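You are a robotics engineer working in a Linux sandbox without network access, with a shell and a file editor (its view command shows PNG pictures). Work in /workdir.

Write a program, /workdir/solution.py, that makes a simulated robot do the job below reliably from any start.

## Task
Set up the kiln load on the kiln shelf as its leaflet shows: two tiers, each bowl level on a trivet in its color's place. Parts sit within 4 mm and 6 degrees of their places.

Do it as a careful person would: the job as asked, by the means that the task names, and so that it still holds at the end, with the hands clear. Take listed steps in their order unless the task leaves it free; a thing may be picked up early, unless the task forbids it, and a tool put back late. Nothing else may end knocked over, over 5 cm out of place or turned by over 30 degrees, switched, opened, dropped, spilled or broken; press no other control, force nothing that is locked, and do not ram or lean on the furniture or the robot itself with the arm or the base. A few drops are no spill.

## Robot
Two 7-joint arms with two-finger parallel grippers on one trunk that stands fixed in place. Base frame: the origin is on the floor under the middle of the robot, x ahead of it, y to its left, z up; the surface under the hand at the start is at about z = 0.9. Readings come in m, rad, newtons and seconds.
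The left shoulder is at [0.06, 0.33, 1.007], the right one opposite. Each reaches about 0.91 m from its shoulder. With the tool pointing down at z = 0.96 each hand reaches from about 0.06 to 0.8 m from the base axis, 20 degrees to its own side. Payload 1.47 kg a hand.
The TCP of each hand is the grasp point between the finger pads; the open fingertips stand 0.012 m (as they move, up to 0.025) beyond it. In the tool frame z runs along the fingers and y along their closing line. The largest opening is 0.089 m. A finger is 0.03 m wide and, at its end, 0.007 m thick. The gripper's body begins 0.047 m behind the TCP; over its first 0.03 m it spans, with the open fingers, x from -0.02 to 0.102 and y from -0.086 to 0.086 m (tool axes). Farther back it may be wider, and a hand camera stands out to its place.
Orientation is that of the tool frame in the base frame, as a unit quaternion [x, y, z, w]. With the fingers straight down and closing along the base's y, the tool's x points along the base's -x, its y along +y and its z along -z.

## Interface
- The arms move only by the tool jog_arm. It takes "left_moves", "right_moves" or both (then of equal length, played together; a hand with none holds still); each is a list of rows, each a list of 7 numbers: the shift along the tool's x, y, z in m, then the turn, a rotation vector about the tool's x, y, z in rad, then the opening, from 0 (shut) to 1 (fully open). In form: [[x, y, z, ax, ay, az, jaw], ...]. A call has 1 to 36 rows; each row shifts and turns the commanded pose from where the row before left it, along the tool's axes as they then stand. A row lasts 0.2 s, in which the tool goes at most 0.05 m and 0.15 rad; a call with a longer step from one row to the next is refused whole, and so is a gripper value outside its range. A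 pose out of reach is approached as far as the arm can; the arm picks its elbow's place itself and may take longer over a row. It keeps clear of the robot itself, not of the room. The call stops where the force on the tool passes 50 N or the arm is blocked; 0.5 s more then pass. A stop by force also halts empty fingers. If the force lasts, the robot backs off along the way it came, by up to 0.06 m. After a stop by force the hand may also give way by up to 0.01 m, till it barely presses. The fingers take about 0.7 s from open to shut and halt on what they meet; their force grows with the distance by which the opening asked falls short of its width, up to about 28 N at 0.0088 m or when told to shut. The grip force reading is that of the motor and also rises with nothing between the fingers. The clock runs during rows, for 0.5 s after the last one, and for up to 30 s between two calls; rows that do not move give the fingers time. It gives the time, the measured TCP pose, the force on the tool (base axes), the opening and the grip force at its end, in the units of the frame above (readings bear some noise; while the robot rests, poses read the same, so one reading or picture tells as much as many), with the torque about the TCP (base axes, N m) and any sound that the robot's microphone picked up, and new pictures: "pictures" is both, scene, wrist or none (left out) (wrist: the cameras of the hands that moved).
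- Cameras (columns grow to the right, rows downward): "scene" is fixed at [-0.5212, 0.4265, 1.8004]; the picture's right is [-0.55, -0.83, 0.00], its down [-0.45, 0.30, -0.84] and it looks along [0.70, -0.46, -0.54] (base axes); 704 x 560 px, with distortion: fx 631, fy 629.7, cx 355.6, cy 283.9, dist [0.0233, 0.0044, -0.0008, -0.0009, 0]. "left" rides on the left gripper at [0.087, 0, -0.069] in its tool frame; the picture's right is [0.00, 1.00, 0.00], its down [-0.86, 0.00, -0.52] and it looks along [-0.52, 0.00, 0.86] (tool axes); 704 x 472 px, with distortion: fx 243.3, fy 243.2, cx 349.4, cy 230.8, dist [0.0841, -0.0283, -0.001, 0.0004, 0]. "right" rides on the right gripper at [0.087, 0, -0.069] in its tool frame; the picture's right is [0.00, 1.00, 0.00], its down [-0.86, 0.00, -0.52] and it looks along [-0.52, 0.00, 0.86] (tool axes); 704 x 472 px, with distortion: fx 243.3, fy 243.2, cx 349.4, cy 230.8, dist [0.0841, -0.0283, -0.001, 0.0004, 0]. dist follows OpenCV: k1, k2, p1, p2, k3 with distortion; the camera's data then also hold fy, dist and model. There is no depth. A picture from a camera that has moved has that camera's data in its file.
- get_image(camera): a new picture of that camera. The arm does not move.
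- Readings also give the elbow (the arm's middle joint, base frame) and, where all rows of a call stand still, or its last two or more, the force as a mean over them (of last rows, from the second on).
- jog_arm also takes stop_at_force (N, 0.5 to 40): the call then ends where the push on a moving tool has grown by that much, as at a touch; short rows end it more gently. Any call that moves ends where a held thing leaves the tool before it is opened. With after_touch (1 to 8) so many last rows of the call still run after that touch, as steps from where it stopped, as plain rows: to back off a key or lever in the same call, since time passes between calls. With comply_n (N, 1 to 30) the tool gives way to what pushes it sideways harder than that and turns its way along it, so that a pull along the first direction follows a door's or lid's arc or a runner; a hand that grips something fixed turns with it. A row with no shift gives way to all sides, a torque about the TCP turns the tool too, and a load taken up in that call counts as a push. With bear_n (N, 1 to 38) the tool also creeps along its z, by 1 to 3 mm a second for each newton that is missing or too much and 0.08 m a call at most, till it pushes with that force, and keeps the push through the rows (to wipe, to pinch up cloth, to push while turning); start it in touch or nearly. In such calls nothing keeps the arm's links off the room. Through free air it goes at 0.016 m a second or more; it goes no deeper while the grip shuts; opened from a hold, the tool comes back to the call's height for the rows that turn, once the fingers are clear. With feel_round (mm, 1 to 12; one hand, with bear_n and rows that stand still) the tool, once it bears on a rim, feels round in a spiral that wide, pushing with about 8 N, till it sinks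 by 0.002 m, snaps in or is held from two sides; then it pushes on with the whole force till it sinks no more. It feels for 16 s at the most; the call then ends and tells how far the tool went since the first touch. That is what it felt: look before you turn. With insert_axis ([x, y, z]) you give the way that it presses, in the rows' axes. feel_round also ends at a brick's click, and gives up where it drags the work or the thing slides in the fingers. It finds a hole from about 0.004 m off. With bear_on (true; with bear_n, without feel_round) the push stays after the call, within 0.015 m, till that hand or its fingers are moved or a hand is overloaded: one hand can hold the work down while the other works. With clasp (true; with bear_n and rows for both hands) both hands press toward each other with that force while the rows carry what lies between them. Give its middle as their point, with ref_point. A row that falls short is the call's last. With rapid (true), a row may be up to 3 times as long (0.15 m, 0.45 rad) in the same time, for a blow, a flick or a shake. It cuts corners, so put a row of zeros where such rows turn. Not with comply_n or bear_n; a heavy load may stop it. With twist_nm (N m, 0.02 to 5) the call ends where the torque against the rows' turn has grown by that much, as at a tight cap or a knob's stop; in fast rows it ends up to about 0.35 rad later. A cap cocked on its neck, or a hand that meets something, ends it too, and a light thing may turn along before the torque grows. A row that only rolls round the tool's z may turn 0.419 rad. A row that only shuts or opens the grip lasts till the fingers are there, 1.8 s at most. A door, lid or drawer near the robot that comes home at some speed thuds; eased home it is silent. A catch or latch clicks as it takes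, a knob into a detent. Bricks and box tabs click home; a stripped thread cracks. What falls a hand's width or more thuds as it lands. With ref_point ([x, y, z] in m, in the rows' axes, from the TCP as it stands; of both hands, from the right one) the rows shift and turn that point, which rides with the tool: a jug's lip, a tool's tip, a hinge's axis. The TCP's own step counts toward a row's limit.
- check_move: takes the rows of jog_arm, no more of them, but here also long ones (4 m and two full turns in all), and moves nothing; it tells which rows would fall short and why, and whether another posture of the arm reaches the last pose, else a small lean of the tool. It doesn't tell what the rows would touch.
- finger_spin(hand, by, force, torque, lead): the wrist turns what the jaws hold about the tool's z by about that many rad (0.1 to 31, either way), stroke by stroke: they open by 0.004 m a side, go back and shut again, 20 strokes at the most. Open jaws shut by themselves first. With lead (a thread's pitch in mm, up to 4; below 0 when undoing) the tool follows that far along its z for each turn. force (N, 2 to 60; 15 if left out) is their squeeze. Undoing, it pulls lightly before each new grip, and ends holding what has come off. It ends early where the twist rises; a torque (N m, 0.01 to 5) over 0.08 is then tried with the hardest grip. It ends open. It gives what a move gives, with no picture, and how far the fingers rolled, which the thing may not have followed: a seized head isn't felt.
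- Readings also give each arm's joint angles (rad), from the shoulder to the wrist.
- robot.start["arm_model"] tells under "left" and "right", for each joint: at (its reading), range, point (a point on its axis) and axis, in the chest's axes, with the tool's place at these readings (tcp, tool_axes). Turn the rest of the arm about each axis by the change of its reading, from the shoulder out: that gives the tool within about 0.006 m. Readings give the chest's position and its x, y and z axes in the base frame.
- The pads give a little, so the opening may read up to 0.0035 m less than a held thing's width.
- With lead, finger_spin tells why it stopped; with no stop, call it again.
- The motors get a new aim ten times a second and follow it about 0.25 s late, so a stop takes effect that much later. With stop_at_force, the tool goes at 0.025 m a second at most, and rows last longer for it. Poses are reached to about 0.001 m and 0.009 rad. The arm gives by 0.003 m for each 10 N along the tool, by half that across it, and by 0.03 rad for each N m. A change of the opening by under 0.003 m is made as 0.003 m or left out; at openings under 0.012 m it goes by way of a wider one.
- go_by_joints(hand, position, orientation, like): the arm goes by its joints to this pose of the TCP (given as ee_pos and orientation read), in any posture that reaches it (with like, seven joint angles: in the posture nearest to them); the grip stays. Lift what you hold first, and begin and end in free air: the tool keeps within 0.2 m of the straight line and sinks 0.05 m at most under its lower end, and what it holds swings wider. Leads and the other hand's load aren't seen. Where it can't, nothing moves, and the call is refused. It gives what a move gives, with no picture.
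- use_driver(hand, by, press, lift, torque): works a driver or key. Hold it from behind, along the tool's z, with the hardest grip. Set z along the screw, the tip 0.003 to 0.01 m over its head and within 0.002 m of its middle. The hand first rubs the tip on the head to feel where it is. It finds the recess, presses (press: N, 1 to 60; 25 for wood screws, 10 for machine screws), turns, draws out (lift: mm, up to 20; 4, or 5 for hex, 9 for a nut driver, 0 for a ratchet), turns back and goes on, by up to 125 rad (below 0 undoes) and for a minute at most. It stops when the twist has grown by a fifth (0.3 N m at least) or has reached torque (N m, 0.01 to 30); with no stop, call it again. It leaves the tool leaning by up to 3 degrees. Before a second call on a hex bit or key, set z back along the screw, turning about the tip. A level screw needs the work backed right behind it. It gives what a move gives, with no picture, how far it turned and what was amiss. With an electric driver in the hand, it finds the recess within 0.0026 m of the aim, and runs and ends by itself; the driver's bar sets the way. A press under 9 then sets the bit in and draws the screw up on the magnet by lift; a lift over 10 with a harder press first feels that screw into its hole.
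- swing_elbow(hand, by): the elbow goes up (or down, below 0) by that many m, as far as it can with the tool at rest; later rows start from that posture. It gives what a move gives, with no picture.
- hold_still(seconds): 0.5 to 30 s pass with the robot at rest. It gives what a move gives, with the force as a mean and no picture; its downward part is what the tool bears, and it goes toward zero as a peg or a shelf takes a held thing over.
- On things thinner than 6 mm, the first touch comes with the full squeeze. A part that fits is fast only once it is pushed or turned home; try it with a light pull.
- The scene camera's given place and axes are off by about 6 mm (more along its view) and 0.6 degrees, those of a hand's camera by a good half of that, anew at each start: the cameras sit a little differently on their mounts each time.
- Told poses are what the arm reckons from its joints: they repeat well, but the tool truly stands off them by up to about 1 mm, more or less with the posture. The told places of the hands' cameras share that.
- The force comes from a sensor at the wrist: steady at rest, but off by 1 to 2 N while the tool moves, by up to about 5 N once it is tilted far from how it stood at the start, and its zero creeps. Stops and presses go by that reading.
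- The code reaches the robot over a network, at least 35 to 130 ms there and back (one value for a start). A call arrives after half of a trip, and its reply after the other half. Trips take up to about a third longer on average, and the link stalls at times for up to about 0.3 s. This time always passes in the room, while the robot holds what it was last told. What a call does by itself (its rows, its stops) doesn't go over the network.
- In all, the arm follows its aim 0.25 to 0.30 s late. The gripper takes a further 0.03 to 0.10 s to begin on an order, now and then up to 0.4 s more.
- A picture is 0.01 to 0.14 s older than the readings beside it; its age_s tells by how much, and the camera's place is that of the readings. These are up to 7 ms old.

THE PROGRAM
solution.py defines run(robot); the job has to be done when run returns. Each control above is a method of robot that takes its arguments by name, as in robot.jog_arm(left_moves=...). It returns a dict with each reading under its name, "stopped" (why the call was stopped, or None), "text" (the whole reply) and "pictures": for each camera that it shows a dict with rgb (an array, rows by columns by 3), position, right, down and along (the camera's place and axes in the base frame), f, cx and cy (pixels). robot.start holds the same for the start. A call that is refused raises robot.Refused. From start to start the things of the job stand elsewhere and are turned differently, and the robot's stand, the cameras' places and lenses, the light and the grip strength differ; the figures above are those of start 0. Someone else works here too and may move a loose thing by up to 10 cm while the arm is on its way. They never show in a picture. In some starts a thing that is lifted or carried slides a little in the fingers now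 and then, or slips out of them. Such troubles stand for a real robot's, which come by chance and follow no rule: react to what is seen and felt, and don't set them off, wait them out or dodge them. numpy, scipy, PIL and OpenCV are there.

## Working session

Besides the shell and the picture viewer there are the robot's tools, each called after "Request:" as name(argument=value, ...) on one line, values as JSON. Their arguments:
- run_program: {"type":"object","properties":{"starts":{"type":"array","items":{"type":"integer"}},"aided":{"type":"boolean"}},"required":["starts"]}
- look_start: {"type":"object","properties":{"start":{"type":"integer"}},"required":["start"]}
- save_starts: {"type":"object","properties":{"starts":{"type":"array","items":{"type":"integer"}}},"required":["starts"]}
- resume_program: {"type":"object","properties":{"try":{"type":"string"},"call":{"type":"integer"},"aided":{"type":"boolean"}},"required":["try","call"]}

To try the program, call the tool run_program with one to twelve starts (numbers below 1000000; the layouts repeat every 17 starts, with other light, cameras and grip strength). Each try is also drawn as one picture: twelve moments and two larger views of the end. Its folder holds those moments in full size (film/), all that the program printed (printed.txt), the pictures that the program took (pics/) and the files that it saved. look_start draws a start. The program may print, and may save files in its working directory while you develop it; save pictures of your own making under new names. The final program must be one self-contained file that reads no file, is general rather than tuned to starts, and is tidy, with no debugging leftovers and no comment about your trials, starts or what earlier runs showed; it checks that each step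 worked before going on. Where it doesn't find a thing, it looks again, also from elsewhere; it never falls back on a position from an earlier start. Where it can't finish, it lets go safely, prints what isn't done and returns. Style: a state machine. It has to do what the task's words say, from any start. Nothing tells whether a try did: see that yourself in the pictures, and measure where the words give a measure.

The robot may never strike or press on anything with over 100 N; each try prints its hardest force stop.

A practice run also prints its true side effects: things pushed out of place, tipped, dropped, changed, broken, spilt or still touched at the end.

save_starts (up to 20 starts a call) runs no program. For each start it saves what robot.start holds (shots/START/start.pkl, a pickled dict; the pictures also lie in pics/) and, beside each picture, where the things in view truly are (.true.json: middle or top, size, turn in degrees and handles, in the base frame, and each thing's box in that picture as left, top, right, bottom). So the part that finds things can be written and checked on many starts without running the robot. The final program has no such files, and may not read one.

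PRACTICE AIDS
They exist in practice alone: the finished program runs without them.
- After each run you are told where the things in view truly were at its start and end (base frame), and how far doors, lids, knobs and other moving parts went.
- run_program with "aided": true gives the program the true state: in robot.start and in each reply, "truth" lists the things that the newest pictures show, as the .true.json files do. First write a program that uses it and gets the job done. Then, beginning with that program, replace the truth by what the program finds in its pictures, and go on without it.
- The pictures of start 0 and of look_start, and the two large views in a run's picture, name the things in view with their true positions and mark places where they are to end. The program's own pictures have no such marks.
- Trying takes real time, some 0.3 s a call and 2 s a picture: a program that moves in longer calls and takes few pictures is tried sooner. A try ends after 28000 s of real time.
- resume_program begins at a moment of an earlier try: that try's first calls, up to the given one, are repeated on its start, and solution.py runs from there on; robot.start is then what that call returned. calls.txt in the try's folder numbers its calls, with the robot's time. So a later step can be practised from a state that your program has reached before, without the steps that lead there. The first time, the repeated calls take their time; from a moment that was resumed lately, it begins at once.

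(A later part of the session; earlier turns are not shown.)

Request:
run_program(starts=[8,0,1])

```text
start 8: the program ran to its end; ended at 454 s after 363 calls; force stops 0; side effects: none; picture: runs/011_start8/film.png
truly, at the start (base frame, m): kiln shelf middle [0.415, 0.005, 0.907], turned -90.0 degrees; kiln post middle [0.436, 0.178, 0.927], turned -172.0 degrees; kiln post middle [0.287, -0.098, 0.927], turned -122.0 degrees; kiln post middle [0.581, 0.05, 0.927], turned -62.0 degrees; kiln post middle [0.593, -0.055, 0.927], turned -122.0 degrees; steel deck middle [0.5, -0.21, 0.92], turned -90.0 degrees; wing trivet middle [0.266, 0.02, 0.91], turned 77.0 degrees; red enamel bowl middle [0.524, -0.467, 0.91], turned 160.0 degrees; wing trivet middle [0.377, 0.182, 0.91], turned 89.0 degrees; yellow enamel bowl middle [0.601, -0.423, 0.91], turned -40.0 degrees; wing trivet middle [0.559, 0.119, 0.91], turned -104.0 degrees; green enamel bowl middle [0.421, -0.363, 0.91], turned -81.0 degrees; wing trivet middle [0.514, 0.236, 0.91], turned -156.0 degrees; blue enamel bowl middle [0.523, -0.368, 0.91], turned -32.0 degrees; wing trivet middle [0.311, 0.434, 0.91], turned -84.0 degrees; orange enamel bowl middle [0.622, -0.52, 0.91], turned 107.0 degrees
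truly, at the end (base frame, m): kiln shelf middle [0.415, 0.005, 0.907], turned -90.0 degrees; kiln post middle [0.343, 0.077, 0.936], turned -171.0 degrees; kiln post middle [0.487, -0.067, 0.936], turned -137.0 degrees; kiln post middle [0.343, -0.067, 0.936], turned -62.0 degrees; steel deck middle [0.416, 0.005, 0.975], turned -90.0 degrees; wing trivet middle [0.445, -0.023, 0.921], turned 30.0 degrees; yellow enamel bowl middle [0.447, -0.029, 0.929], turned 20.0 degrees; wing trivet middle [0.387, -0.029, 0.921], turned -90.0 degrees; wing trivet middle [0.388, -0.041, 0.975], turned 151.0 degrees; blue enamel bowl middle [0.382, -0.029, 0.929], turned 13.0 degrees; wing trivet middle [0.398, 0.047, 0.975], turned -89.0 degrees; orange enamel bowl middle [0.622, -0.52, 0.91], turned 107.0 degrees; purple enamel bowl middle [0.44, -0.44, 0.91], turned -100.0 degrees; wing trivet middle [0.47, 0.004, 0.975], turned -90.0 degrees; white enamel bowl middle [0.64, -0.208, 0.91], turned -83.0 degrees; settling jar lid middle [0.42, 0.3, 1.02], turned -90.0 degrees
d meet the other arm; short by 0.016 m and 0.14 rad; no clear posture reaches the last pose from here; it does with
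   check: right hand would fall short: row 28, 29, 30, 31, 32, 33, 34, 35, 36 (row 28: the arm would meet the other arm; short by 0.031 m and 0.157 rad; no clear posture reaches the last pose from here)
   check: right hand would fall short: row 31, 32, 33, 34, 35, 36 (row 31: the arm would meet the other arm; short by 0.012 m and 0.07 rad; no clear posture reaches the last pose from here; it does with the too
   check: right hand would fall short: row 28, 29, 30, 31, 32, 33, 34, 35, 36 (row 28: the arm would meet the other arm; short by 0.022 m and 0.122 rad; no clear posture reaches the last pose from here)
   check: right hand would fall short: row 31, 32, 33, 34, 35, 36 (row 31: the arm would meet the other arm; short by 0.023 m and 0.122 rad; no clear posture reaches the last pose from here; it does with the to
   check: right hand would fall short: row 28, 29, 30, 31, 32, 33, 34, 35, 36 (row 28: the arm would meet the other arm; short by 0.032 m and 0.192 rad; no clear posture reaches the last pose from here)
   check: right hand would fall short: row 31, 32, 33, 34, 35, 36 (row 31: the arm would meet the other arm; short by 0.011 m and 0.07 rad; no clear posture reaches the last pose from here; it does with the too
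   check: right hand would fall short: row 29, 30, 31, 32, 33, 34, 35, 36 (row 29: the arm would meet the other arm; short by 0.029 m and 0.279 rad; no clear posture reaches the last pose from here; it does wit
   check: right hand would fall short: row 27, 28, 29, 30, 31, 32, 33, 34, 35, 36 (row 27: the arm would meet the other arm; short by 0.01 m and 0.07 rad; no clear posture reaches the last pose from here)
   check: right hand would fall short: row 31, 32, 33, 34, 35, 36 (row 31: the arm would meet the other arm; short by 0.018 m and 0.122 rad; no clear posture reaches the last pose from here; it does with the to
   check: right hand would fall short: row 28, 29, 30, 31, 32, 33, 34, 35, 36 (row 28: the arm would meet the other arm; short by 0.007 m and 0.07 rad; no clear posture reaches the last pose from here; it does 
   check: right hand would fall short: row 28, 29, 30, 31, 32, 33, 34, 35, 36 (row 28: the arm would meet the other arm; short by 0.037 m and 0.262 rad; no clear posture reaches the last pose from here)
there is no way to bring the orange bowl to its place
Not done: orange bowl, purple bowl, white bowl

start 0: the program ran to its end; ended at 493 s after 405 calls; force stops 0; side effects: none; picture: runs/011_start0/film.png
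truly, at the start (base frame, m): kiln shelf middle [0.437, -0.004, 0.907], turned -82.0 degrees; kiln post middle [0.489, 0.204, 0.927], turned -161.0 degrees; kiln post middle [0.588, 0.08, 0.927], turned 141.0 degrees; kiln post middle [0.414, 0.172, 0.927], turned -120.0 degrees; kiln post middle [0.621, -0.261, 0.927], turned -113.0 degrees; steel deck middle [0.485, -0.217, 0.92], turned -92.0 degrees; wing trivet middle [0.258, 0.157, 0.91], turned 169.0 degrees; red enamel bowl middle [0.581, -0.422, 0.91], turned -158.0 degrees; wing trivet middle [0.269, 0.037, 0.91], turned 125.0 degrees; yellow enamel bowl middle [0.64, -0.202, 0.91], turned -71.0 degrees; wing trivet middle [0.569, 0.17, 0.91], turned -127.0 degrees; green enamel bowl middle [0.276, -0.057, 0.91], turned 48.0 degrees; wing trivet middle [0.569, 0.338, 0.91], turned -45.0 degrees; blue enamel bowl middle [0.647, -0.333, 0.91], turned -98.0 degrees; wing trivet middle [0.439, 0.437, 0.91], turned 26.0 degrees; orange enamel bowl middle [0.46, -0.409, 0.91], turned 145.0 degrees
truly, at the end (base frame, m): kiln shelf middle [0.437, -0.004, 0.907], turned -82.0 degrees; kiln post middle [0.376, -0.087, 0.936], turned -166.0 degrees; kiln post middle [0.499, 0.076, 0.936], turned -75.0 degrees; steel deck middle [0.437, -0.004, 0.975], turned -82.0 degrees; wing trivet middle [0.49, 0.003, 0.975], turned -82.0 degrees; wing trivet middle [0.413, 0.036, 0.975], turned -82.0 degrees; wing trivet middle [0.426, -0.048, 0.975], turned -82.0 degrees; orange enamel bowl middle [0.46, -0.409, 0.91], turned 145.0 degrees; purple enamel bowl middle [0.641, -0.513, 0.91], turned -137.0 degrees; wing trivet middle [0.415, -0.041, 0.921], turned -82.0 degrees; white enamel bowl middle [0.554, -0.349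, 0.91], turned -83.0 degrees; settling jar middle [0.42, 0.3, 0.962], turned -90.0 degrees; firebrick scrap middle [0.52, -0.542, 0.902], turned -70.0 degrees; trivet middle [0.377, -0.79, 0.959], turned -90.0 degrees; firing rack middle [0.37, -0.79, 0.942], turned -90.0 degrees; firing fork middle [0.32, -0.385, 0.911], turned -86.0 degrees
meet the other arm; short by 0.011 m and 0.087 rad; no clear posture reaches the last pose from here; it does
   check: right hand would fall short: row 33, 35, 36 (row 33: the arm would meet the other arm; short by 0.018 m and 0.14 rad; no clear posture reaches the last pose from here; it does with the tool turned by 
   check: right hand would fall short: row 28, 29, 30, 31, 32, 33, 34, 35, 36 (row 28: the arm would meet the other arm; short by 0.005 m and 0.052 rad; no clear posture reaches the last pose from here)
   check: right hand would fall short: row 26, 27, 28, 29, 30, 31, 32, 33, 34, 35, 36 (row 26: the arm would meet the other arm; short by 0.008 m and 0.07 rad; no clear posture reaches the last pose from here; 
   check: right hand would fall short: row 33, 34, 35, 36 (row 33: the arm would meet the other arm; short by 0.017 m and 0.14 rad; no clear posture reaches the last pose from here; it does with the tool turned
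   check: right hand would fall short: row 29, 30, 31, 32, 33, 34, 35, 36 (row 29: the arm would meet the other arm; short by 0.011 m and 0.122 rad; no clear posture reaches the last pose from here)
   check: right hand would fall short: row 31, 32, 33, 34, 35, 36 (row 31: the arm would meet the other arm; short by 0.021 m and 0.052 rad; no clear posture reaches the last pose from here; it does with the to
   check: right hand would fall short: row 26, 27, 28, 29, 30, 31, 32, 33, 34, 35, 36 (row 26: the arm would meet the other arm; short by 0.005 m and 0.035 rad; no clear posture reaches the last pose from here;
   check: right hand would fall short: row 34, 35, 36 (row 34: the arm would meet the other arm; short by 0.027 m and 0.052 rad; no clear posture reaches the last pose from here; it does with the tool turned by
   check: right hand would fall short: row 32, 33, 34, 35, 36 (row 32: the arm would meet the other arm; short by 0.008 m and 0.07 rad; no clear posture reaches the last pose from here; it does with the tool tu
   check: right hand would fall short: row 29, 30, 31, 32, 33, 34, 35, 36 (row 29: the arm would meet the other arm; short by 0.014 m and 0.175 rad; no clear posture reaches the last pose from here)
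   check: right hand would fall short: row 26, 27, 28, 29, 30, 31, 32, 33, 34, 35, 36 (row 26: the arm would meet the other arm; short by 0.016 m and 0.14 rad; no clear posture reaches the last pose from here; 
there is no way to bring the orange bowl to its place
Not done: orange bowl, purple bowl, white bowl

start 1: the program ran to its end; ended at 186 s after 143 calls; force stops 0; side effects: none; picture: runs/011_start1/film.png
truly, at the start (base frame, m): kiln shelf middle [0.543, -0.105, 0.907], turned -93.0 degrees; kiln post middle [0.679, -0.195, 0.927], turned -174.0 degrees; kiln post middle [0.406, -0.089, 0.927], turned 162.0 degrees; kiln post middle [0.423, 0.055, 0.927], turned -105.0 degrees; kiln post middle [0.569, 0.062, 0.927], turned -112.0 degrees; steel deck middle [0.638, -0.325, 0.92], turned -92.0 degrees; wing trivet middle [0.489, 0.033, 0.91], turned -122.0 degrees; red enamel bowl middle [0.656, -0.571, 0.91], turned 109.0 degrees; wing trivet middle [0.723, 0.185, 0.91], turned 32.0 degrees; yellow enamel bowl middle [0.713, -0.089, 0.91], turned 125.0 degrees; wing trivet middle [0.682, -0.003, 0.91], turned -110.0 degrees; green enamel bowl middle [0.645, -0.49, 0.91], turned 94.0 degrees; wing trivet middle [0.625, 0.084, 0.91], turned -164.0 degrees; blue enamel bowl middle [0.778, -0.33, 0.91], turned -58.0 degrees; wing trivet middle [0.421, 0.165, 0.91], turned 140.0 degrees; orange enamel bowl middle [0.798, -0.487, 0.91], turned -17.0 degrees
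truly, at the end (base frame, m): kiln shelf middle [0.543, -0.105, 0.907], turned -93.0 degrees; kiln post middle [0.679, -0.195, 0.927], turned -174.0 degrees; kiln post middle [0.406, -0.089, 0.927], turned 162.0 degrees; kiln post middle [0.423, 0.055, 0.927], turned -105.0 degrees; kiln post middle [0.569, 0.062, 0.927], turned -112.0 degrees; steel deck middle [0.638, -0.325, 0.92], turned -92.0 degrees; wing trivet middle [0.575, -0.079, 0.921], turned 147.0 degrees; red enamel bowl middle [0.656, -0.571, 0.91], turned 109.0 degrees; wing trivet middle [0.723, 0.185, 0.91], turned 32.0 degrees; yellow enamel bowl middle [0.713, -0.089, 0.91], turned 125.0 degrees; wing trivet middle [0.682, -0.003, 0.91], turned -110.0 degrees; green enamel bowl middle [0.645, -0.49, 0.91], turned 94.0 degrees; wing trivet middle [0.625, 0.084, 0.91], turned -164.0 degrees; blue enamel bowl middle [0.778, -0.33, 0.91], turned -58.0 degrees; wing trivet middle [0.57, -0.146, 0.921], turned 147.0 degrees; orange enamel bowl middle [0.798, -0.487, 0.91], turned -17.0 degrees
5, 36 (row 31: the arm would meet the other arm; short by 0.006 m and 0.07 rad; no clear posture reaches the last pose from here; it does with the too
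   check: right hand would fall short: row 34, 35, 36 (row 34: the arm would meet the other arm; short by 0.034 m and 0.279 rad; no clear posture reaches the last pose from here; it does with the tool turned by
   check: right hand would fall short: row 31, 32, 33, 34, 35, 36 (row 31: the arm would meet the other arm; short by 0.006 m and 0.07 rad; no clear posture reaches the last pose from here; it does with the too
   check: right hand would fall short: row 34, 35, 36 (row 34: the arm would meet the other arm; short by 0.032 m and 0.279 rad; no clear posture reaches the last pose from here; it does with the tool turned by
   check: right hand would fall short: row 32, 33, 34, 35, 36 (row 32: the arm would meet the other arm; short by 0.023 m and 0.279 rad; no clear posture reaches the last pose from here; it does with the tool t
   check: right hand would fall short: row 33, 34, 35, 36 (row 33: the arm would meet the other arm; short by 0.007 m and 0.07 rad; no clear posture reaches the last pose from here; it does with the tool turned
   check: right hand would fall short: row 29, 30, 31, 32, 33, 34, 35, 36 (row 29: the arm would meet the other arm; short by 0.006 m and 0.07 rad; no clear posture reaches the last pose from here)
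   check: right hand would fall short: row 33, 34, 35, 36 (row 33: the arm would meet the other arm; short by 0.007 m and 0.07 rad; no clear posture reaches the last pose from here; it does with the tool turned
   check: right hand would fall short: row 31, 32, 33, 34, 35, 36 (row 31: the arm would meet the other arm; short by 0.028 m and 0.122 rad; no clear posture reaches the last pose from here)
   check: right hand would fall short: row 29, 30, 31, 32, 33, 34, 35, 36 (row 29: the arm would meet the other arm; short by 0.013 m and 0.14 rad; no clear posture reaches the last pose from here)
   check: right hand would fall short: row 30, 31, 32, 33, 34, 35, 36 (row 30: the arm would meet the other arm; short by 0.024 m and 0.279 rad; no clear posture reaches the last pose from here)
there is no way to bring the red bowl to its place
Not done: red bowl, yellow bowl, green bowl, blue bowl, back left post, back right post, front left post, front right post, deck, trivet for the orange bowl, trivet for the purple bowl, trivet for the white bowl, orange bowl, purple bowl, white bowl
```

```bash
cd /workdir; grep -v 'check:' runs/011_start8/printed.txt | cut -c1-170; ls runs/011_start8; tail -3 runs/011_start8/calls.txt
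```

```text
   65 22 things [[-0.3, -1.2, 0.2, 3.8, 0.7, 4.8], [2.1, -0.9, 2.4, -1.4, 1.3, 2.0]]
   65 trivet for the red bowl right cost 0.1 [0.307 0.165] pitch 0.00 rel -0.0
   80   hover 0.82 [1.3 0.0 0.0|0.0 0.0 0.5]
   84   shut 1.5 0.66 [0.2 -0.2 0.4|0.3 -0.1 -0.1] free [-1.4 0.3 1.7|-0.2 2.9 0.1]
   88   base shelf 0.85 [1.0 0.2 0.0|-0.0 0.0 0.0]
   88   held 1.5 0.83 [-1.3 0.1 0.3|-0.1 -0.2 0.1]
   92   touch True [0.7 -0.2 1.5|0.1 -0.1 0.3] [0.2, -0.2, 0.8]
   95   base shelf 0.86 [-0.0 -0.0 0.0|-0.0 0.0 -0.0]
   95   check 0.66 [1.9 -0.0 0.0|-0.0 0.0 0.3]
   95 trivet for the yellow bowl right cost 0.1 [0.271 0.018] pitch 0.00 rel -0.0
   99   hover 0.85 [1.3 0.1 0.0|0.0 0.0 -0.5]
  103   shut 1.5 0.76 [0.5 -0.3 0.4|0.3 0.1 -0.1] free [-1.0 0.2 1.2|-0.1 2.8 0.1]
  107   base shelf 0.79 [-1.8 -0.5 0.0|0.0 0.0 -0.0]
  107   held 1.5 0.85 [-1.1 0.2 2.0|-0.2 2.7 0.2]
  111   touch True [0.1 -0.0 1.7|-0.0 -0.0 0.2] [-0.4, -0.6, 0.8]
  114   base shelf 0.80 [-0.1 -0.0 0.0|0.0 0.0 0.1]
  114   check 0.85 [0.5 0.2 0.0|-0.0 0.0 0.3]
  114 trivet for the green bowl right cost 0.2 [0.383 0.182] pitch 0.00 rel -0.0
  118   hover 0.87 [1.7 -0.4 0.0|-0.0 0.0 -0.3]
  122   shut 1.5 0.79 [0.3 -0.0 0.1|-0.2 0.3 0.3] free [-1.1 -0.1 1.3|0.2 2.9 -0.2]
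carry was stopped: stopped in row 10 (right hand): the held thing left the tool; the commanded pose is now the measured one
  124   recover t: 124.3
left_ee_pos: [0.3, 0.52, 1.14]
left_orientation: [0.472, 0.882, 0.0, -0.001]
left_wrist_force: [0.5, 0.4, -0.1]
left_ft_torque: [-0.07, 0.08, 0.0]
left_opening: 0.0889
left_grip_force: 0.0
left_joint angles: [-0.674, -0.539, 0.003, 2.04, 0.0, 1.644, 1.489]
left_elbow: [-0.022, 0.2641, 1.2849]
right_ee_pos: [0.3683, 0.099, 0.9736]
right_orientation: [0.94, -0.342, -0.001, 0.001]
right_wrist_force: [0.0, 0.0, 0.1]
right_ft_torque: [0.0, -0.01, 0.01]
right_opening: 0.0
right_grip_force: 20.6
right_joint angles: [0.621, 0.204, 0.356, 1.784, -0.075, 1.169, 1.698]
right_elbow: [0.1371, -0.253, 1.2842]
right joints allow a turn about the tool's z of: [1.396, -5.236]
chest position: [-0.000
  143   found 0.90 [0.336 0.151 0.9  ] from [0.383 0.086 0.9  ]
  143 trivet for the green bowl right cost 0.1 [0.336 0.151] pitch 0.00 rel -0.0
  146   hover 0.86 [1.9 0.3 0.0|-0.0 0.0 1.4]
  150   shut 1.5 0.70 [0.3 -0.3 -0.5|0.1 -0.1 -0.4] free [-1.3 0.3 1.5|-0.2 2.9 0.1]
  154   base shelf 0.86 [0.7 -0.2 0.0|-0.0 -0.0 -0.1]
  154   held 1.5 0.83 [-1.3 -0.0 1.8|-0.2 2.3 0.2]
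  158   touch True [-0.0 0.4 1.2|-0.2 0.2 -0.1] [-0.3, -0.7, 0.9]
  161   base shelf 0.87 [0.2 -0.2 0.0|0.0 -0.0 0.0]
  161   check 0.86 [0.7 0.6 0.0|-0.0 0.0 0.3]
  161 trivet for the blue bowl right cost 0.3 [0.554 0.12 ] pitch 0.00 rel -0.0
  164   hover 0.86 [1.3 -0.9 0.0|-0.0 0.0 -1.1]
  169   shut 1.5 0.81 [0.7 -0.3 -0.2|-0.3 -0.2 -0.1] free [-1.0 0.0 1.0|0.0 3.1 -0.0]
  172   base shelf 0.78 [-0.8 0.2 0.0|-0.0 -0.0 0.1]
  172   held 1.5 0.84 [-1.1 0.2 1.4|0.0 1.3 -0.0]
  177   touch True [0.3 -0.1 1.6|0.1 0.0 -0.2] [-0.3, -0.4, 0.9]
  180   base shelf 0.76 [0.1 0.2 0.0|-0.0 -0.0 0.0]
  180   check 0.85 [0.8 0.1 0.0|-0.0 0.0 0.2]
  180 red bowl right cost 0.3 [ 0.525 -0.467] pitch 0.00 rel -0.0
  185   hover 0.79 [0.6 -0.4 0.0|-0.0 -0.0 -0.0]
  189   shut 43.1 0.70 [0.2 0.4 -0.7|0.1 0.3 0.1] free [0.1 -0.1 0.0|0.0 0.5 -0.0]
  195   base shelf 0.77 [1.8 0.4 0.0|-0.0 0.0 -0.1]
  195   held 43.1 0.74 [-0.5 -0.3 0.9|0.0 -1.7 0.0]
  201   touch True [0.5 0.5 -1.2|-0.1 -0.1 -0.1] [0.1, -0.1, 0.7]
  203   base shelf 0.85 [0.1 0.0 0.0|-0.0 0.0 -0.1]
  203   check 0.82 [0.1 0.0 0.0|-0.0 0.0 -0.0]
  203 yellow bowl right cost 0.6 [ 0.602 -0.423] pitch 0.00 rel -0.0
  208   hover 0.74 [0.4 -1.0 0.0|-0.0 -0.0 -0.0]
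  212   shut 43.1 0.68 [0.5 0.5 -0.2|-0.1 0.1 0.1] free [-0.7 -0.1 0.5|-0.0 -0.5 -0.0]
  218   base shelf 0.73 [-0.2 0.3 0.0|0.0 0.0 0.1]
  218   held 43.1 0.66 [-1.0 -0.4 0.2|0.2 -0.3 0.0]
  223   touch True [0.2 0.5 -0.8|-0.2 0.1 -0.0] [-0.3, -0.4, 0.7]
  226   base shelf 0.88 [0.3 0.0 0.0|0.0 0.0 -0.1]
  226   check 0.71 [-1.4 0.2 0.0|0.0 0.0 0.0]
  226 green bowl right cost 0.1 [ 0.421 -0.363] pitch 0.00 rel -0.0
  232   hover 0.79 [1.0 -0.1 -0.0|0.0 -0.0 -0.0]
  236   shut 43.6 0.72 [0.6 -0.9 0.5|0.1 -0.4 0.1] free [-0.1 0.2 0.1|0.1 -0.3 0.0]
  241   base shelf 0.63 [-1.5 -0.9 0.0|0.0 0.0 0.0]
  241   held 43.6 0.72 [0.2 0.6 0.5|-0.0 0.5 -0.0]
  246   touch True [-0.5 0.1 -1.2|-0.2 0.2 0.1] [-0.3, -0.1, 0.5]
  249   base shelf 0.90 [-0.0 -0.1 0.0|0.0 -0.0 0.0]
  249   check 0.78 [-1.7 1.4 -0.0|0.0 0.0 0.0]
  249 blue bowl right cost 0.6 [ 0.523 -0.367] pitch 0.00 rel -0.0
  253   hover 0.77 [0.8 0.4 -0.0|0.0 0.0 -0.0]
  258   shut 42.9 0.72 [0.6 -0.7 -0.5|0.1 -0.1 -0.3] free [0.5 0.2 -0.2|-0.1 1.4 -0.0]
  262   base shelf 0.69 [-0.3 0.4 0.0|-0.0 -0.0 0.1]
  262   held 42.9 0.71 [-0.2 0.6 0.0|0.1 0.1 -0.0]
  268   touch True [0.1 -0.3 -0.9|-0.2 0.0 0.0] [0.0, 0.1, 0.7]
  271   base shelf 0.82 [-0.0 -0.3 0.0|-0.0 -0.0 0.0]
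  271   check 0.78 [-1.1 0.6 -0.0|0.0 0.0 0.0]
  271 back left post right cost 0.0 [ 0.593 -0.055] pitch 0.00 rel -0.0
  275   hover 0.66 [0.7 -0.6 -0.0|-0.0 -0.0 0.0]
  279   shut 21.1 0.67 [0.5 0.1 0.3|-0.0 -0.4 0.3] free [1.1 0.2 -0.9|0.2 -0.2 -0.0]
  283   base shelf 0.81 [-0.0 0.0 -0.0|0.0 -0.0 -0.1]
  283   held 21.1 0.72 [1.3 -0.1 -0.6|0.1 -0.2 0.0]
  289   touch True [0.6 -0.7 -0.0|0.1 -0.2 -0.2] [0.1, -0.2, 0.7]
  291   base shelf 0.71 [-0.1 -0.1 -0.0|0.0 -0.0 -0.0]
  291   check 0.71 [0.4 -0.7 -0.0|-0.0 -0.0 -0.0]
  291 back right post right cost 0.1 [ 0.287 -0.099] pitch 0.00 rel -0.0
  295   hover 0.71 [0.9 0.1 -0.0|0.0 -0.0 -0.0]
  300   shut 22.0 0.67 [0.3 -0.2 0.3|-0.0 -0.2 -0.4] free [1.1 0.1 -0.6|0.3 -0.4 0.0]
  304   base shelf 0.79 [0.4 -0.1 0.0|0.0 0.0 0.2]
  304   held 22.0 0.71 [0.9 -0.1 -0.5|0.3 -0.4 0.0]
  310   touch True [0.6 1.0 -0.0|0.2 -0.3 -0.1] [0.2, -0.2, 0.4]
  312   base shelf 0.79 [0.1 0.2 0.0|0.0 0.0 -0.0]
  312   check 0.75 [0.4 0.5 -0.0|0.0 -0.0 -0.0]
  312 front left post right cost 0.0 [0.436 0.177] pitch 0.00 rel -0.0
  316   hover 0.68 [0.8 0.5 -0.0|0.0 -0.0 -0.0]
  321   shut 21.6 0.62 [0.6 -0.1 0.5|0.2 0.2 0.2] free [1.3 -0.1 -0.9|0.0 -0.4 0.0]
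  324   base shelf 0.84 [1.1 0.1 -0.0|0.0 0.0 -0.1]
  324   held 21.6 0.64 [0.9 0.1 -0.7|0.2 -0.3 0.0]
  330   touch True [-0.2 -0.1 0.3|0.1 0.0 -0.0] [-0.1, 0.0, 0.5]
  332   base shelf 0.83 [0.1 -0.1 -0.0|0.0 0.0 -0.0]
  332   check 0.72 [-0.7 0.1 -0.0|0.0 -0.0 0.0]
  332 front right post right cost 0.3 [0.581 0.05 ] pitch -0.15 rel -0.0
  336   hover 0.65 [0.3 -0.5 -0.0|-0.0 -0.0 0.0]
  340   shut 21.1 0.70 [0.1 -0.2 -1.0|0.0 0.0 -0.3] free [1.0 0.2 -1.0|0.4 -0.1 0.0]
  345   base shelf 0.78 [-1.1 0.2 0.0|-0.0 -0.0 0.1]
  345   held 21.1 0.74 [0.9 0.2 -0.8|0.2 -0.3 0.0]
  350   touch True [0.5 -0.2 0.0|0.0 -0.0 -0.1] [0.0, -0.1, 0.7]
  353   base shelf 0.78 [0.1 -0.2 0.0|-0.0 -0.0 0.0]
  353   check 0.70 [0.1 0.2 -0.0|0.0 -0.0 -0.0]
  353 deck right cost 0.1 [ 0.5  -0.21] pitch 0.00 rel -2.4
  357   hover 0.85 [-1.0 -0.6 -0.1|0.0 -0.0 0.0]
  362   shut 13.6 0.82 [0.2 -0.2 0.1|-0.5 -0.1 0.0] free [-0.0 -0.0 -0.0|0.2 -0.2 0.0]
  366   held 13.6 0.83 [-0.3 -0.2 0.4|0.2 -0.2 -0.0]
  372   touch True [-0.1 -0.6 0.1|0.0 -0.0 -0.1] [0.1, -0.4, -2.0]
  374   check 0.84 [0.2 -0.1 -0.2|0.0 -0.0 0.0]
  374 trivet for the orange bowl left cost 0.9 [0.595 0.205] pitch -0.15 rel -0.0
  391   hover 0.77 [1.1 0.7 0.0|-0.0 -0.0 0.8]
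  395   shut 1.5 0.69 [-0.6 0.3 0.2|-0.2 -0.4 -0.5] free [-0.7 0.0 1.5|-0.1 3.1 0.3]
  399   base deck 0.78 [1.8 1.1 0.0|-0.0 -0.0 -0.1]
  399   held 1.5 0.68 [-0.6 0.3 2.0|-0.1 3.5 0.1]
  403   touch True [0.2 -0.5 2.4|0.0 0.2 -0.2] [0.6, 1.2, 0.3]
  406   base deck 0.79 [0.0 -0.1 0.0|-0.0 -0.0 -0.0]
  406   check 0.56 [0.8 -0.4 -0.0|0.0 -0.0 0.4]
  406 trivet for the purple bowl left cost 0.2 [0.305 0.433] pitch 0.00 rel -0.0
  411   hover 0.79 [0.6 0.1 0.0|-0.0 -0.0 -0.4]
  415   shut 1.5 0.73 [0.5 0.2 0.4|-0.1 0.1 -1.2] free [-1.4 0.2 1.9|-0.1 1.0 -0.0]
  421   base deck 0.79 [-1.2 -0.7 0.0|-0.0 0.0 -0.0]
  421   held 1.5 0.82 [-1.6 0.3 2.3|-0.4 2.2 0.3]
  425   touch True [-0.1 -0.3 2.4|0.1 -0.1 0.0] [0.9, 1.0, 0.2]
  427   base deck 0.79 [0.1 -0.2 0.0|0.0 0.0 0.0]
  427   check 0.85 [1.1 -0.2 0.0|0.0 -0.0 0.5]
  427 trivet for the white bowl left cost 2.1 [0.512 0.241] pitch 0.45 rel -0.0
  431   hover 0.82 [1.2 0.2 0.0|-0.0 0.0 0.5]
  435   shut 1.5 0.59 [1.1 0.9 0.5|-0.0 0.0 -0.7] free [-2.7 -0.5 1.4|0.0 2.0 0.0]
  439   base deck 0.39 [-0.2 0.8 0.0|-0.0 -0.0 -0.0]
  439   held 1.5 0.69 [-2.1 -0.3 0.7|0.1 -1.7 0.1]
  444   touch True [-0.3 0.2 1.7|0.1 0.1 0.1] [1.4, 1.4, 0.4]
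  446   base deck 0.46 [-0.1 -0.2 0.0|-0.0 0.0 -0.0]
  446   check 0.86 [1.5 0.3 0.0|-0.0 0.0 0.5]
there is no way to bring the orange bowl to its place
Not done: orange bowl, purple bowl, white bowl
calls.txt
film
film.png
pics
printed.txt
solution.py
361 448.9 s check_move
362 449.0 s check_move
363 454.0 s jog_arm
```

View /workdir/runs/011_start8/film.png

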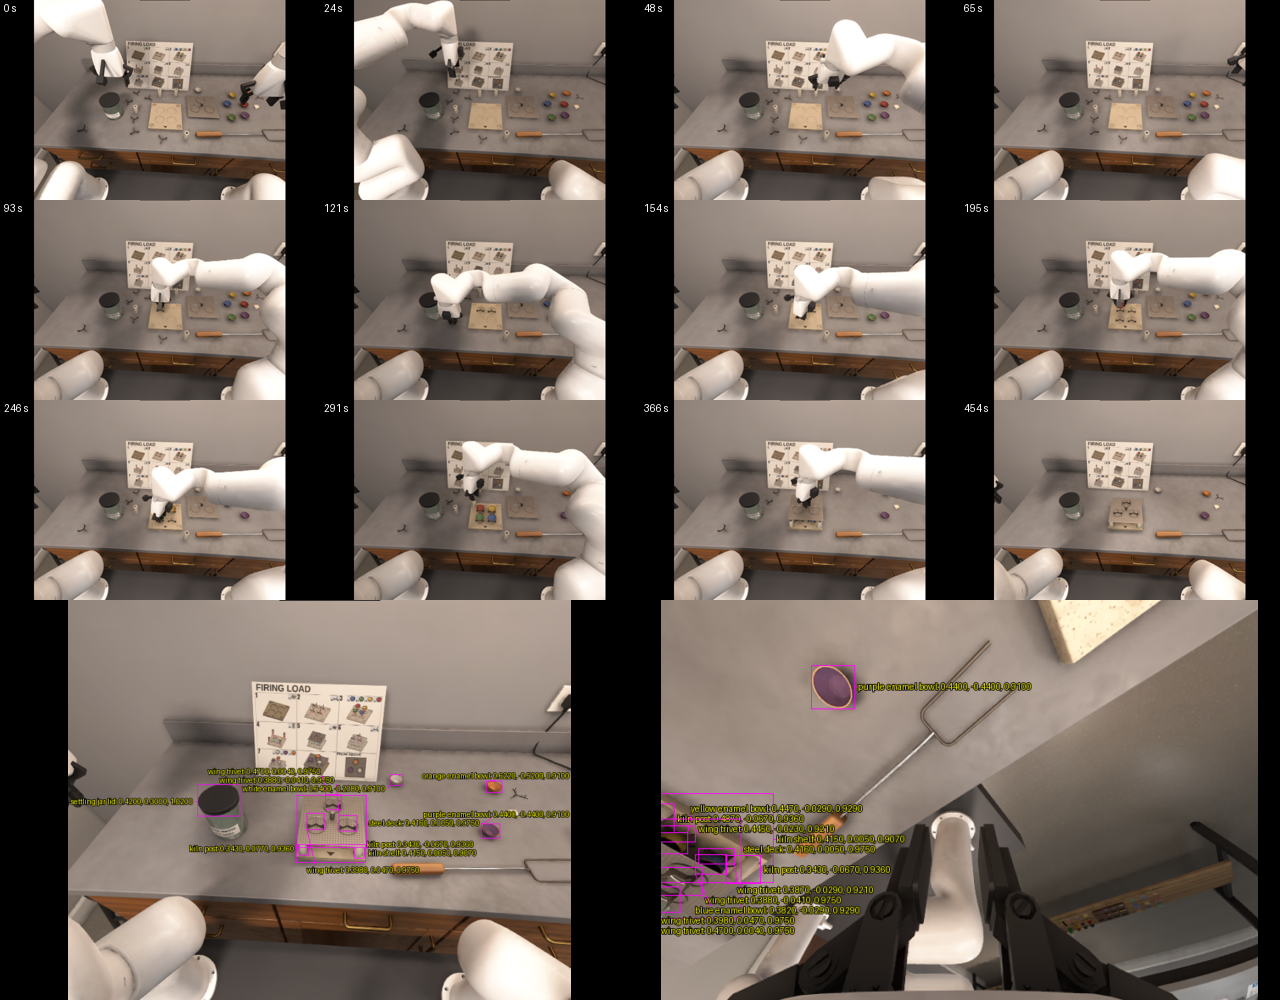

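```bash
cd /workdir && cat build.sh && wc -l src/* && cat src/a_head.py src/b_shapes.py
```

```text
#!/bin/bash
cd /workdir; cat src/[a-z]_*.py > lib.py
if [ "$1" = final ]; then grep -v '# DEV$' lib.py | cat -s > /tmp/s.py; python tidy.py /tmp/s.py solution.py; elif [ "$1" = dev ]; then cp lib.py solution.py; fi
   85 src/a_head.py
  173 src/b_shapes.py
  349 src/c_see.py
  102 src/d_world.py
  141 src/e_arm.py
  124 src/f_plan.py
  381 src/g_job.py
 1355 total
"""Set up a two-tier kiln load on the kiln shelf, as its leaflet shows.

Every thing is found by fitting its outline to the pictures of the hand cameras. A state machine
then fills the leaflet's places in order: it plans a grasp, looks, picks, looks at the part in the
hand, sets it down by touch and checks the result. Lengths are in metres, angles in radians.
"""
from dataclasses import dataclass
from enum import Enum, auto
from functools import lru_cache
from itertools import product

import cv2
import numpy as np
from scipy.ndimage import maximum_filter
from scipy.optimize import linear_sum_assignment
from scipy.spatial.transform import Rotation

MM = 0.001
TURN = 2 * np.pi
THIRD = TURN / 3
UP = np.array([0.0, 0.0, 1.0])


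# ------------------------------------------------------------------------------------------------
# Frames
# ------------------------------------------------------------------------------------------------

def frame(position=(0, 0, 0), rotation=np.eye(3)):
    pose = np.eye(4)
    pose[:3, :3], pose[:3, 3] = rotation, position
    return pose


def spin(vector):
    return Rotation.from_rotvec(vector).as_matrix()


def level(x=0.0, y=0.0, z=0.0, yaw=0.0):
    cos, sin = np.cos(yaw), np.sin(yaw)
    return frame((x, y, z), [[cos, -sin, 0], [sin, cos, 0], [0, 0, 1]])


def inverse(pose):
    return frame(-pose[:3, :3].T @ pose[:3, 3], pose[:3, :3].T)


def apply(pose, points):
    return np.asarray(points) @ pose[:3, :3].T + pose[:3, 3]


def raised(pose, height):
    return frame(height * UP) @ pose


def nudged(pose, step, axes=np.eye(3)):
    """The pose, shifted by step[:3] and turned about its origin by step[3:], in the given axes."""
    return frame(pose[:3, 3] + axes @ step[:3], spin(axes @ step[3:]) @ pose[:3, :3])


def heading(pose):
    return np.arctan2(pose[1, 0], pose[0, 0])


def tilt(pose):
    return np.arccos(np.clip(pose[2, 2], -1, 1))


def apart(first, second):
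    """The horizontal distance between two poses."""
    return np.linalg.norm(first[:2, 3] - second[:2, 3])


def wrap(angle, period=TURN):
    return (angle + period / 2) % period - period / 2


def unit(vectors):
    return vectors / (np.linalg.norm(vectors, axis=-1, keepdims=True) + 1e-12)


def span(half, step):
    """Values from -half to half, zero among them."""
    count = int(round(half / step))
    return np.arange(-count, count + 1) * step


# ------------------------------------------------------------------------------------------------
# The things: sizes and outlines. The origin of each lies in the middle of its underside.
# ------------------------------------------------------------------------------------------------

TABLE = 0.900
SHELF_HALF, SHELF_HEIGHT, POCKET_DEPTH, SOCKET_DEPTH = 90 * MM, 14 * MM, 2 * MM, 5 * MM
DECK_HALF, DECK_PLATE, DECK_RING, KNOB_RADIUS, KNOB_TOP = 86 * MM, 10.7 * MM, 27.5 * MM, 7 * MM, 40 * MM
DECK_RINGS = [48 * MM * np.array([np.cos(k * THIRD), np.sin(k * THIRD)]) for k in range(3)]
DECK_DOTS = (np.arange(24) - 11.5) * 6.83 * MM
PIN_LENGTH = 9 * MM
WING = np.array([[1, 0], [25, 0], [25, 20], [23.5, 20], [15, 8], [1, 8]]) * MM
WING_THICKNESS, TRIVET_RADIUS, TRIVET_HEIGHT, TRIVET_SEAT = 1.4 * MM, 25 * MM, 20 * MM, 8 * MM
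BOWL_RADIUS, BOWL_HEIGHT, BOWL_RIM = 22 * MM, 20 * MM, 1.4 * MM
POST_RADIUS, POST_BORE, POST_HEIGHT = 11 * MM, 6 * MM, 55 * MM
JAR_RADIUS, JAR_HEIGHT = 50 * MM, 125 * MM
LEAFLET_WIDTH, LEAFLET_LENGTH, LEAFLET_SLOPE = 0.425, 0.302, np.radians(60)

# Red and blue against green, as logarithms.
TINTS = {"green": (-0.27, -0.34), "blue": (-0.26, 0.36), "red": (0.64, -0.11), "yellow": (0.11, -0.64),
         "orange": (0.40, -0.52), "purple": (0.26, 0.31), "white": (0.0, -0.03)}

# What grows toward the left of an edge, as weights of red, green and blue; ANY is any change.
LIGHT = np.ones(3) / 3
DARK = -LIGHT
TAN = np.array([0.7, 0.7, -0.4])
ANY = np.zeros(3)


def edge(points, tangents, contrast):
    """Rows of point, tangent and contrast."""
    return np.hstack([points, np.broadcast_to(tangents, points.shape),
                      np.broadcast_to(contrast, points.shape)])


def line(start, end, step, contrast):
    start, end = np.asarray(start, float), np.asarray(end, float)
    count = max(1, int(np.linalg.norm(end - start) / step))
    shares = (np.arange(count)[:, None] + 0.5) / count
    return edge(start + shares * (end - start), unit(end - start), contrast)


def polygon(corners, step, contrast):
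    return np.vstack([line(a, b, step, contrast) for a, b in zip(corners, np.roll(corners, -1, 0))])


def square(half, z, step, contrast):
    return polygon([(-half, -half, z), (half, -half, z), (half, half, z), (-half, half, z)], step, contrast)


def circle(radius, z, count, contrast):
    angles = np.arange(count) * TURN / count
    cos, sin = np.cos(angles), np.sin(angles)
    return edge(np.c_[radius * cos, radius * sin, np.full(count, z)], np.c_[-sin, cos, 0 * sin], contrast)


def facing(ring, eye, radius):
    """Which points of a ring round the z axis lie on the side of a cylinder that the eye sees."""
    return ring[:, :2] @ eye[:2] > radius ** 2


def flanks(radius, low, high, eye, step):
    """The two lines that bound a cylinder round the z axis, as the eye sees it."""
    distance = np.hypot(*eye[:2])
    if distance < 1.5 * radius:
        return np.zeros((0, 9))
    angles = np.arctan2(eye[1], eye[0]) + np.array([-1, 1]) * np.arccos(radius / distance)
    feet = radius * np.c_[np.cos(angles), np.sin(angles)]
    return np.vstack([line((*foot, low), (*foot, high), step, ANY) for foot in feet])


@lru_cache
def shelf_edges():
    mark = np.array([[-72, -10.6, 14], [-72, 10.6, 14], [-84.5, 0, 14]]) * MM
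    return np.vstack([square(SHELF_HALF, SHELF_HEIGHT, 5 * MM, TAN), polygon(mark, 1.5 * MM, DARK)])


@lru_cache
def deck_edges():
    dot = circle(1.25 * MM, DECK_PLATE, 4, DARK)
    dots = [dot[index % 4] + np.r_[x, y, np.zeros(7)]
            for index, (x, y) in enumerate(product(DECK_DOTS, DECK_DOTS[:-1]))
            if np.hypot(x, y) > 15 * MM]
    return np.vstack([dots, square(DECK_HALF, DECK_PLATE, 5 * MM, ANY)])


def trivet_edges(eye):
    faces = []
    for index in range(3):
        wing = level(yaw=index * THIRD)
        side = np.sign(wing[:3, 1] @ eye)
        if abs(wing[:3, 1] @ eye) < 0.12 * np.linalg.norm(eye):
            continue
        corners = apply(wing, np.c_[WING[:, 0], np.full(len(WING), side * WING_THICKNESS / 2), WING[:, 1]])
        faces += [line(a, b, 2 * MM, side * LIGHT) for a, b in zip(corners, corners[1:])]
    return np.vstack(faces) if faces else np.zeros((0, 9))


def bowl_edges(eye):
    return circle(BOWL_RADIUS - BOWL_RIM / 2, BOWL_HEIGHT, 48, ANY)


def post_edges(eye):
    top, foot = circle(POST_RADIUS, POST_HEIGHT, 24, ANY), circle(POST_RADIUS, 0, 24, ANY)
    return np.vstack([circle(POST_BORE, POST_HEIGHT, 24, DARK), top, foot[facing(foot, eye, POST_RADIUS)],
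                      flanks(POST_RADIUS, 3 * MM, POST_HEIGHT - 3 * MM, eye, 5 * MM)])


def jar_edges(eye):
    lid = circle(JAR_RADIUS, JAR_HEIGHT, 60, ANY)
    return np.vstack([lid[~facing(lid, eye, JAR_RADIUS)], flanks(JAR_RADIUS, 0.02, 0.09, eye, 8 * MM)])


def leaflet_edges(eye):
    half = LEAFLET_WIDTH / 2
    back, top = LEAFLET_LENGTH * np.cos(LEAFLET_SLOPE), LEAFLET_LENGTH * np.sin(LEAFLET_SLOPE)
    return polygon([(0, half, 0), (0, -half, 0), (back, -half, top), (back, half, top)], 10 * MM, LIGHT)


OUTLINES = {"shelf": lambda eye: shelf_edges(), "deck": lambda eye: deck_edges(), "trivet": trivet_edges,
            "bowl": bowl_edges, "post": post_edges, "jar": jar_edges, "leaflet": leaflet_edges}


# ------------------------------------------------------------------------------------------------
# The hand's shape, in the tool frame
# ------------------------------------------------------------------------------------------------

FULL_OPENING = 0.089


def fingertip(opening):
    """How far the fingertips stand beyond the TCP."""
    return np.sqrt(0.055 ** 2 - (opening / 2 - 0.0089) ** 2) - 0.0295


def block(low, high):
    """The eight corners of a block, from its near and far face, each (x0, x1, y0, y1, z)."""
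    return np.array([(x, y, face[4]) for face in (low, high) for x in face[:2] for y in face[2:4]])


def finger_blocks(opening):
    inner, tip = opening / 2 / MM, fingertip(opening) / MM
    finger = [block((-15.5, 15.5, inner, inner + 7, tip), (-15.5, 15.5, inner, inner + 7, tip - 17)),
              block((-15.5, 15.5, inner, inner + 12, tip - 17), (-15.5, 15.5, inner, inner + 14, tip - 38)),
              block((-18, 18, inner, inner + 17, tip - 38), (-20, 20, inner, inner + 48, tip - 62)),
              block((-20, 20, inner, inner + 48, tip - 62), (-20, 20, 10, min(86, inner + 50), -60))]
    return [corners * (MM, side * MM, MM) for corners in finger for side in (1, -1)]


PALM_BLOCKS = [MM * corners for corners in (
    block((-20, 20, -52, 52, -47), (-38, 38, -52, 52, -77)),
    block((-38, 38, -52, 52, -77), (-38, 38, -52, 52, -150)),
    block((-61, -38, -25, 25, -80), (-61, -38, -25, 25, -118)),
    block((-45, 45, -45, 45, -150), (-45, 45, -45, 45, -290)),
    block((75, 105, -17, 17, -60), (75, 105, -17, 17, -100)),
    block((38, 105, -17, 17, -100), (38, 45, -17, 17, -125)))]


def skin(corners, step):
    """Points on the faces of a block."""
    cube = corners.reshape(2, 2, 2, 3)
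    sizes = [np.linalg.norm(np.diff(cube, axis=axis), axis=-1).max() for axis in range(3)]
    shares = np.array(list(product(*(np.linspace(0, 1, int(size / step) + 2) for size in sizes))))
    shares = shares[np.isin(shares, (0, 1)).any(1)]
    weights = np.stack([1 - shares, shares], -1)
    return np.einsum("ni,nj,nk,ijkd->nd", weights[:, 0], weights[:, 1], weights[:, 2], cube)


@lru_cache
def hand_points(opening):
    return np.vstack([skin(corners, 11 * MM) for corners in finger_blocks(opening)]
                     + [skin(corners, 20 * MM) for corners in PALM_BLOCKS])
```

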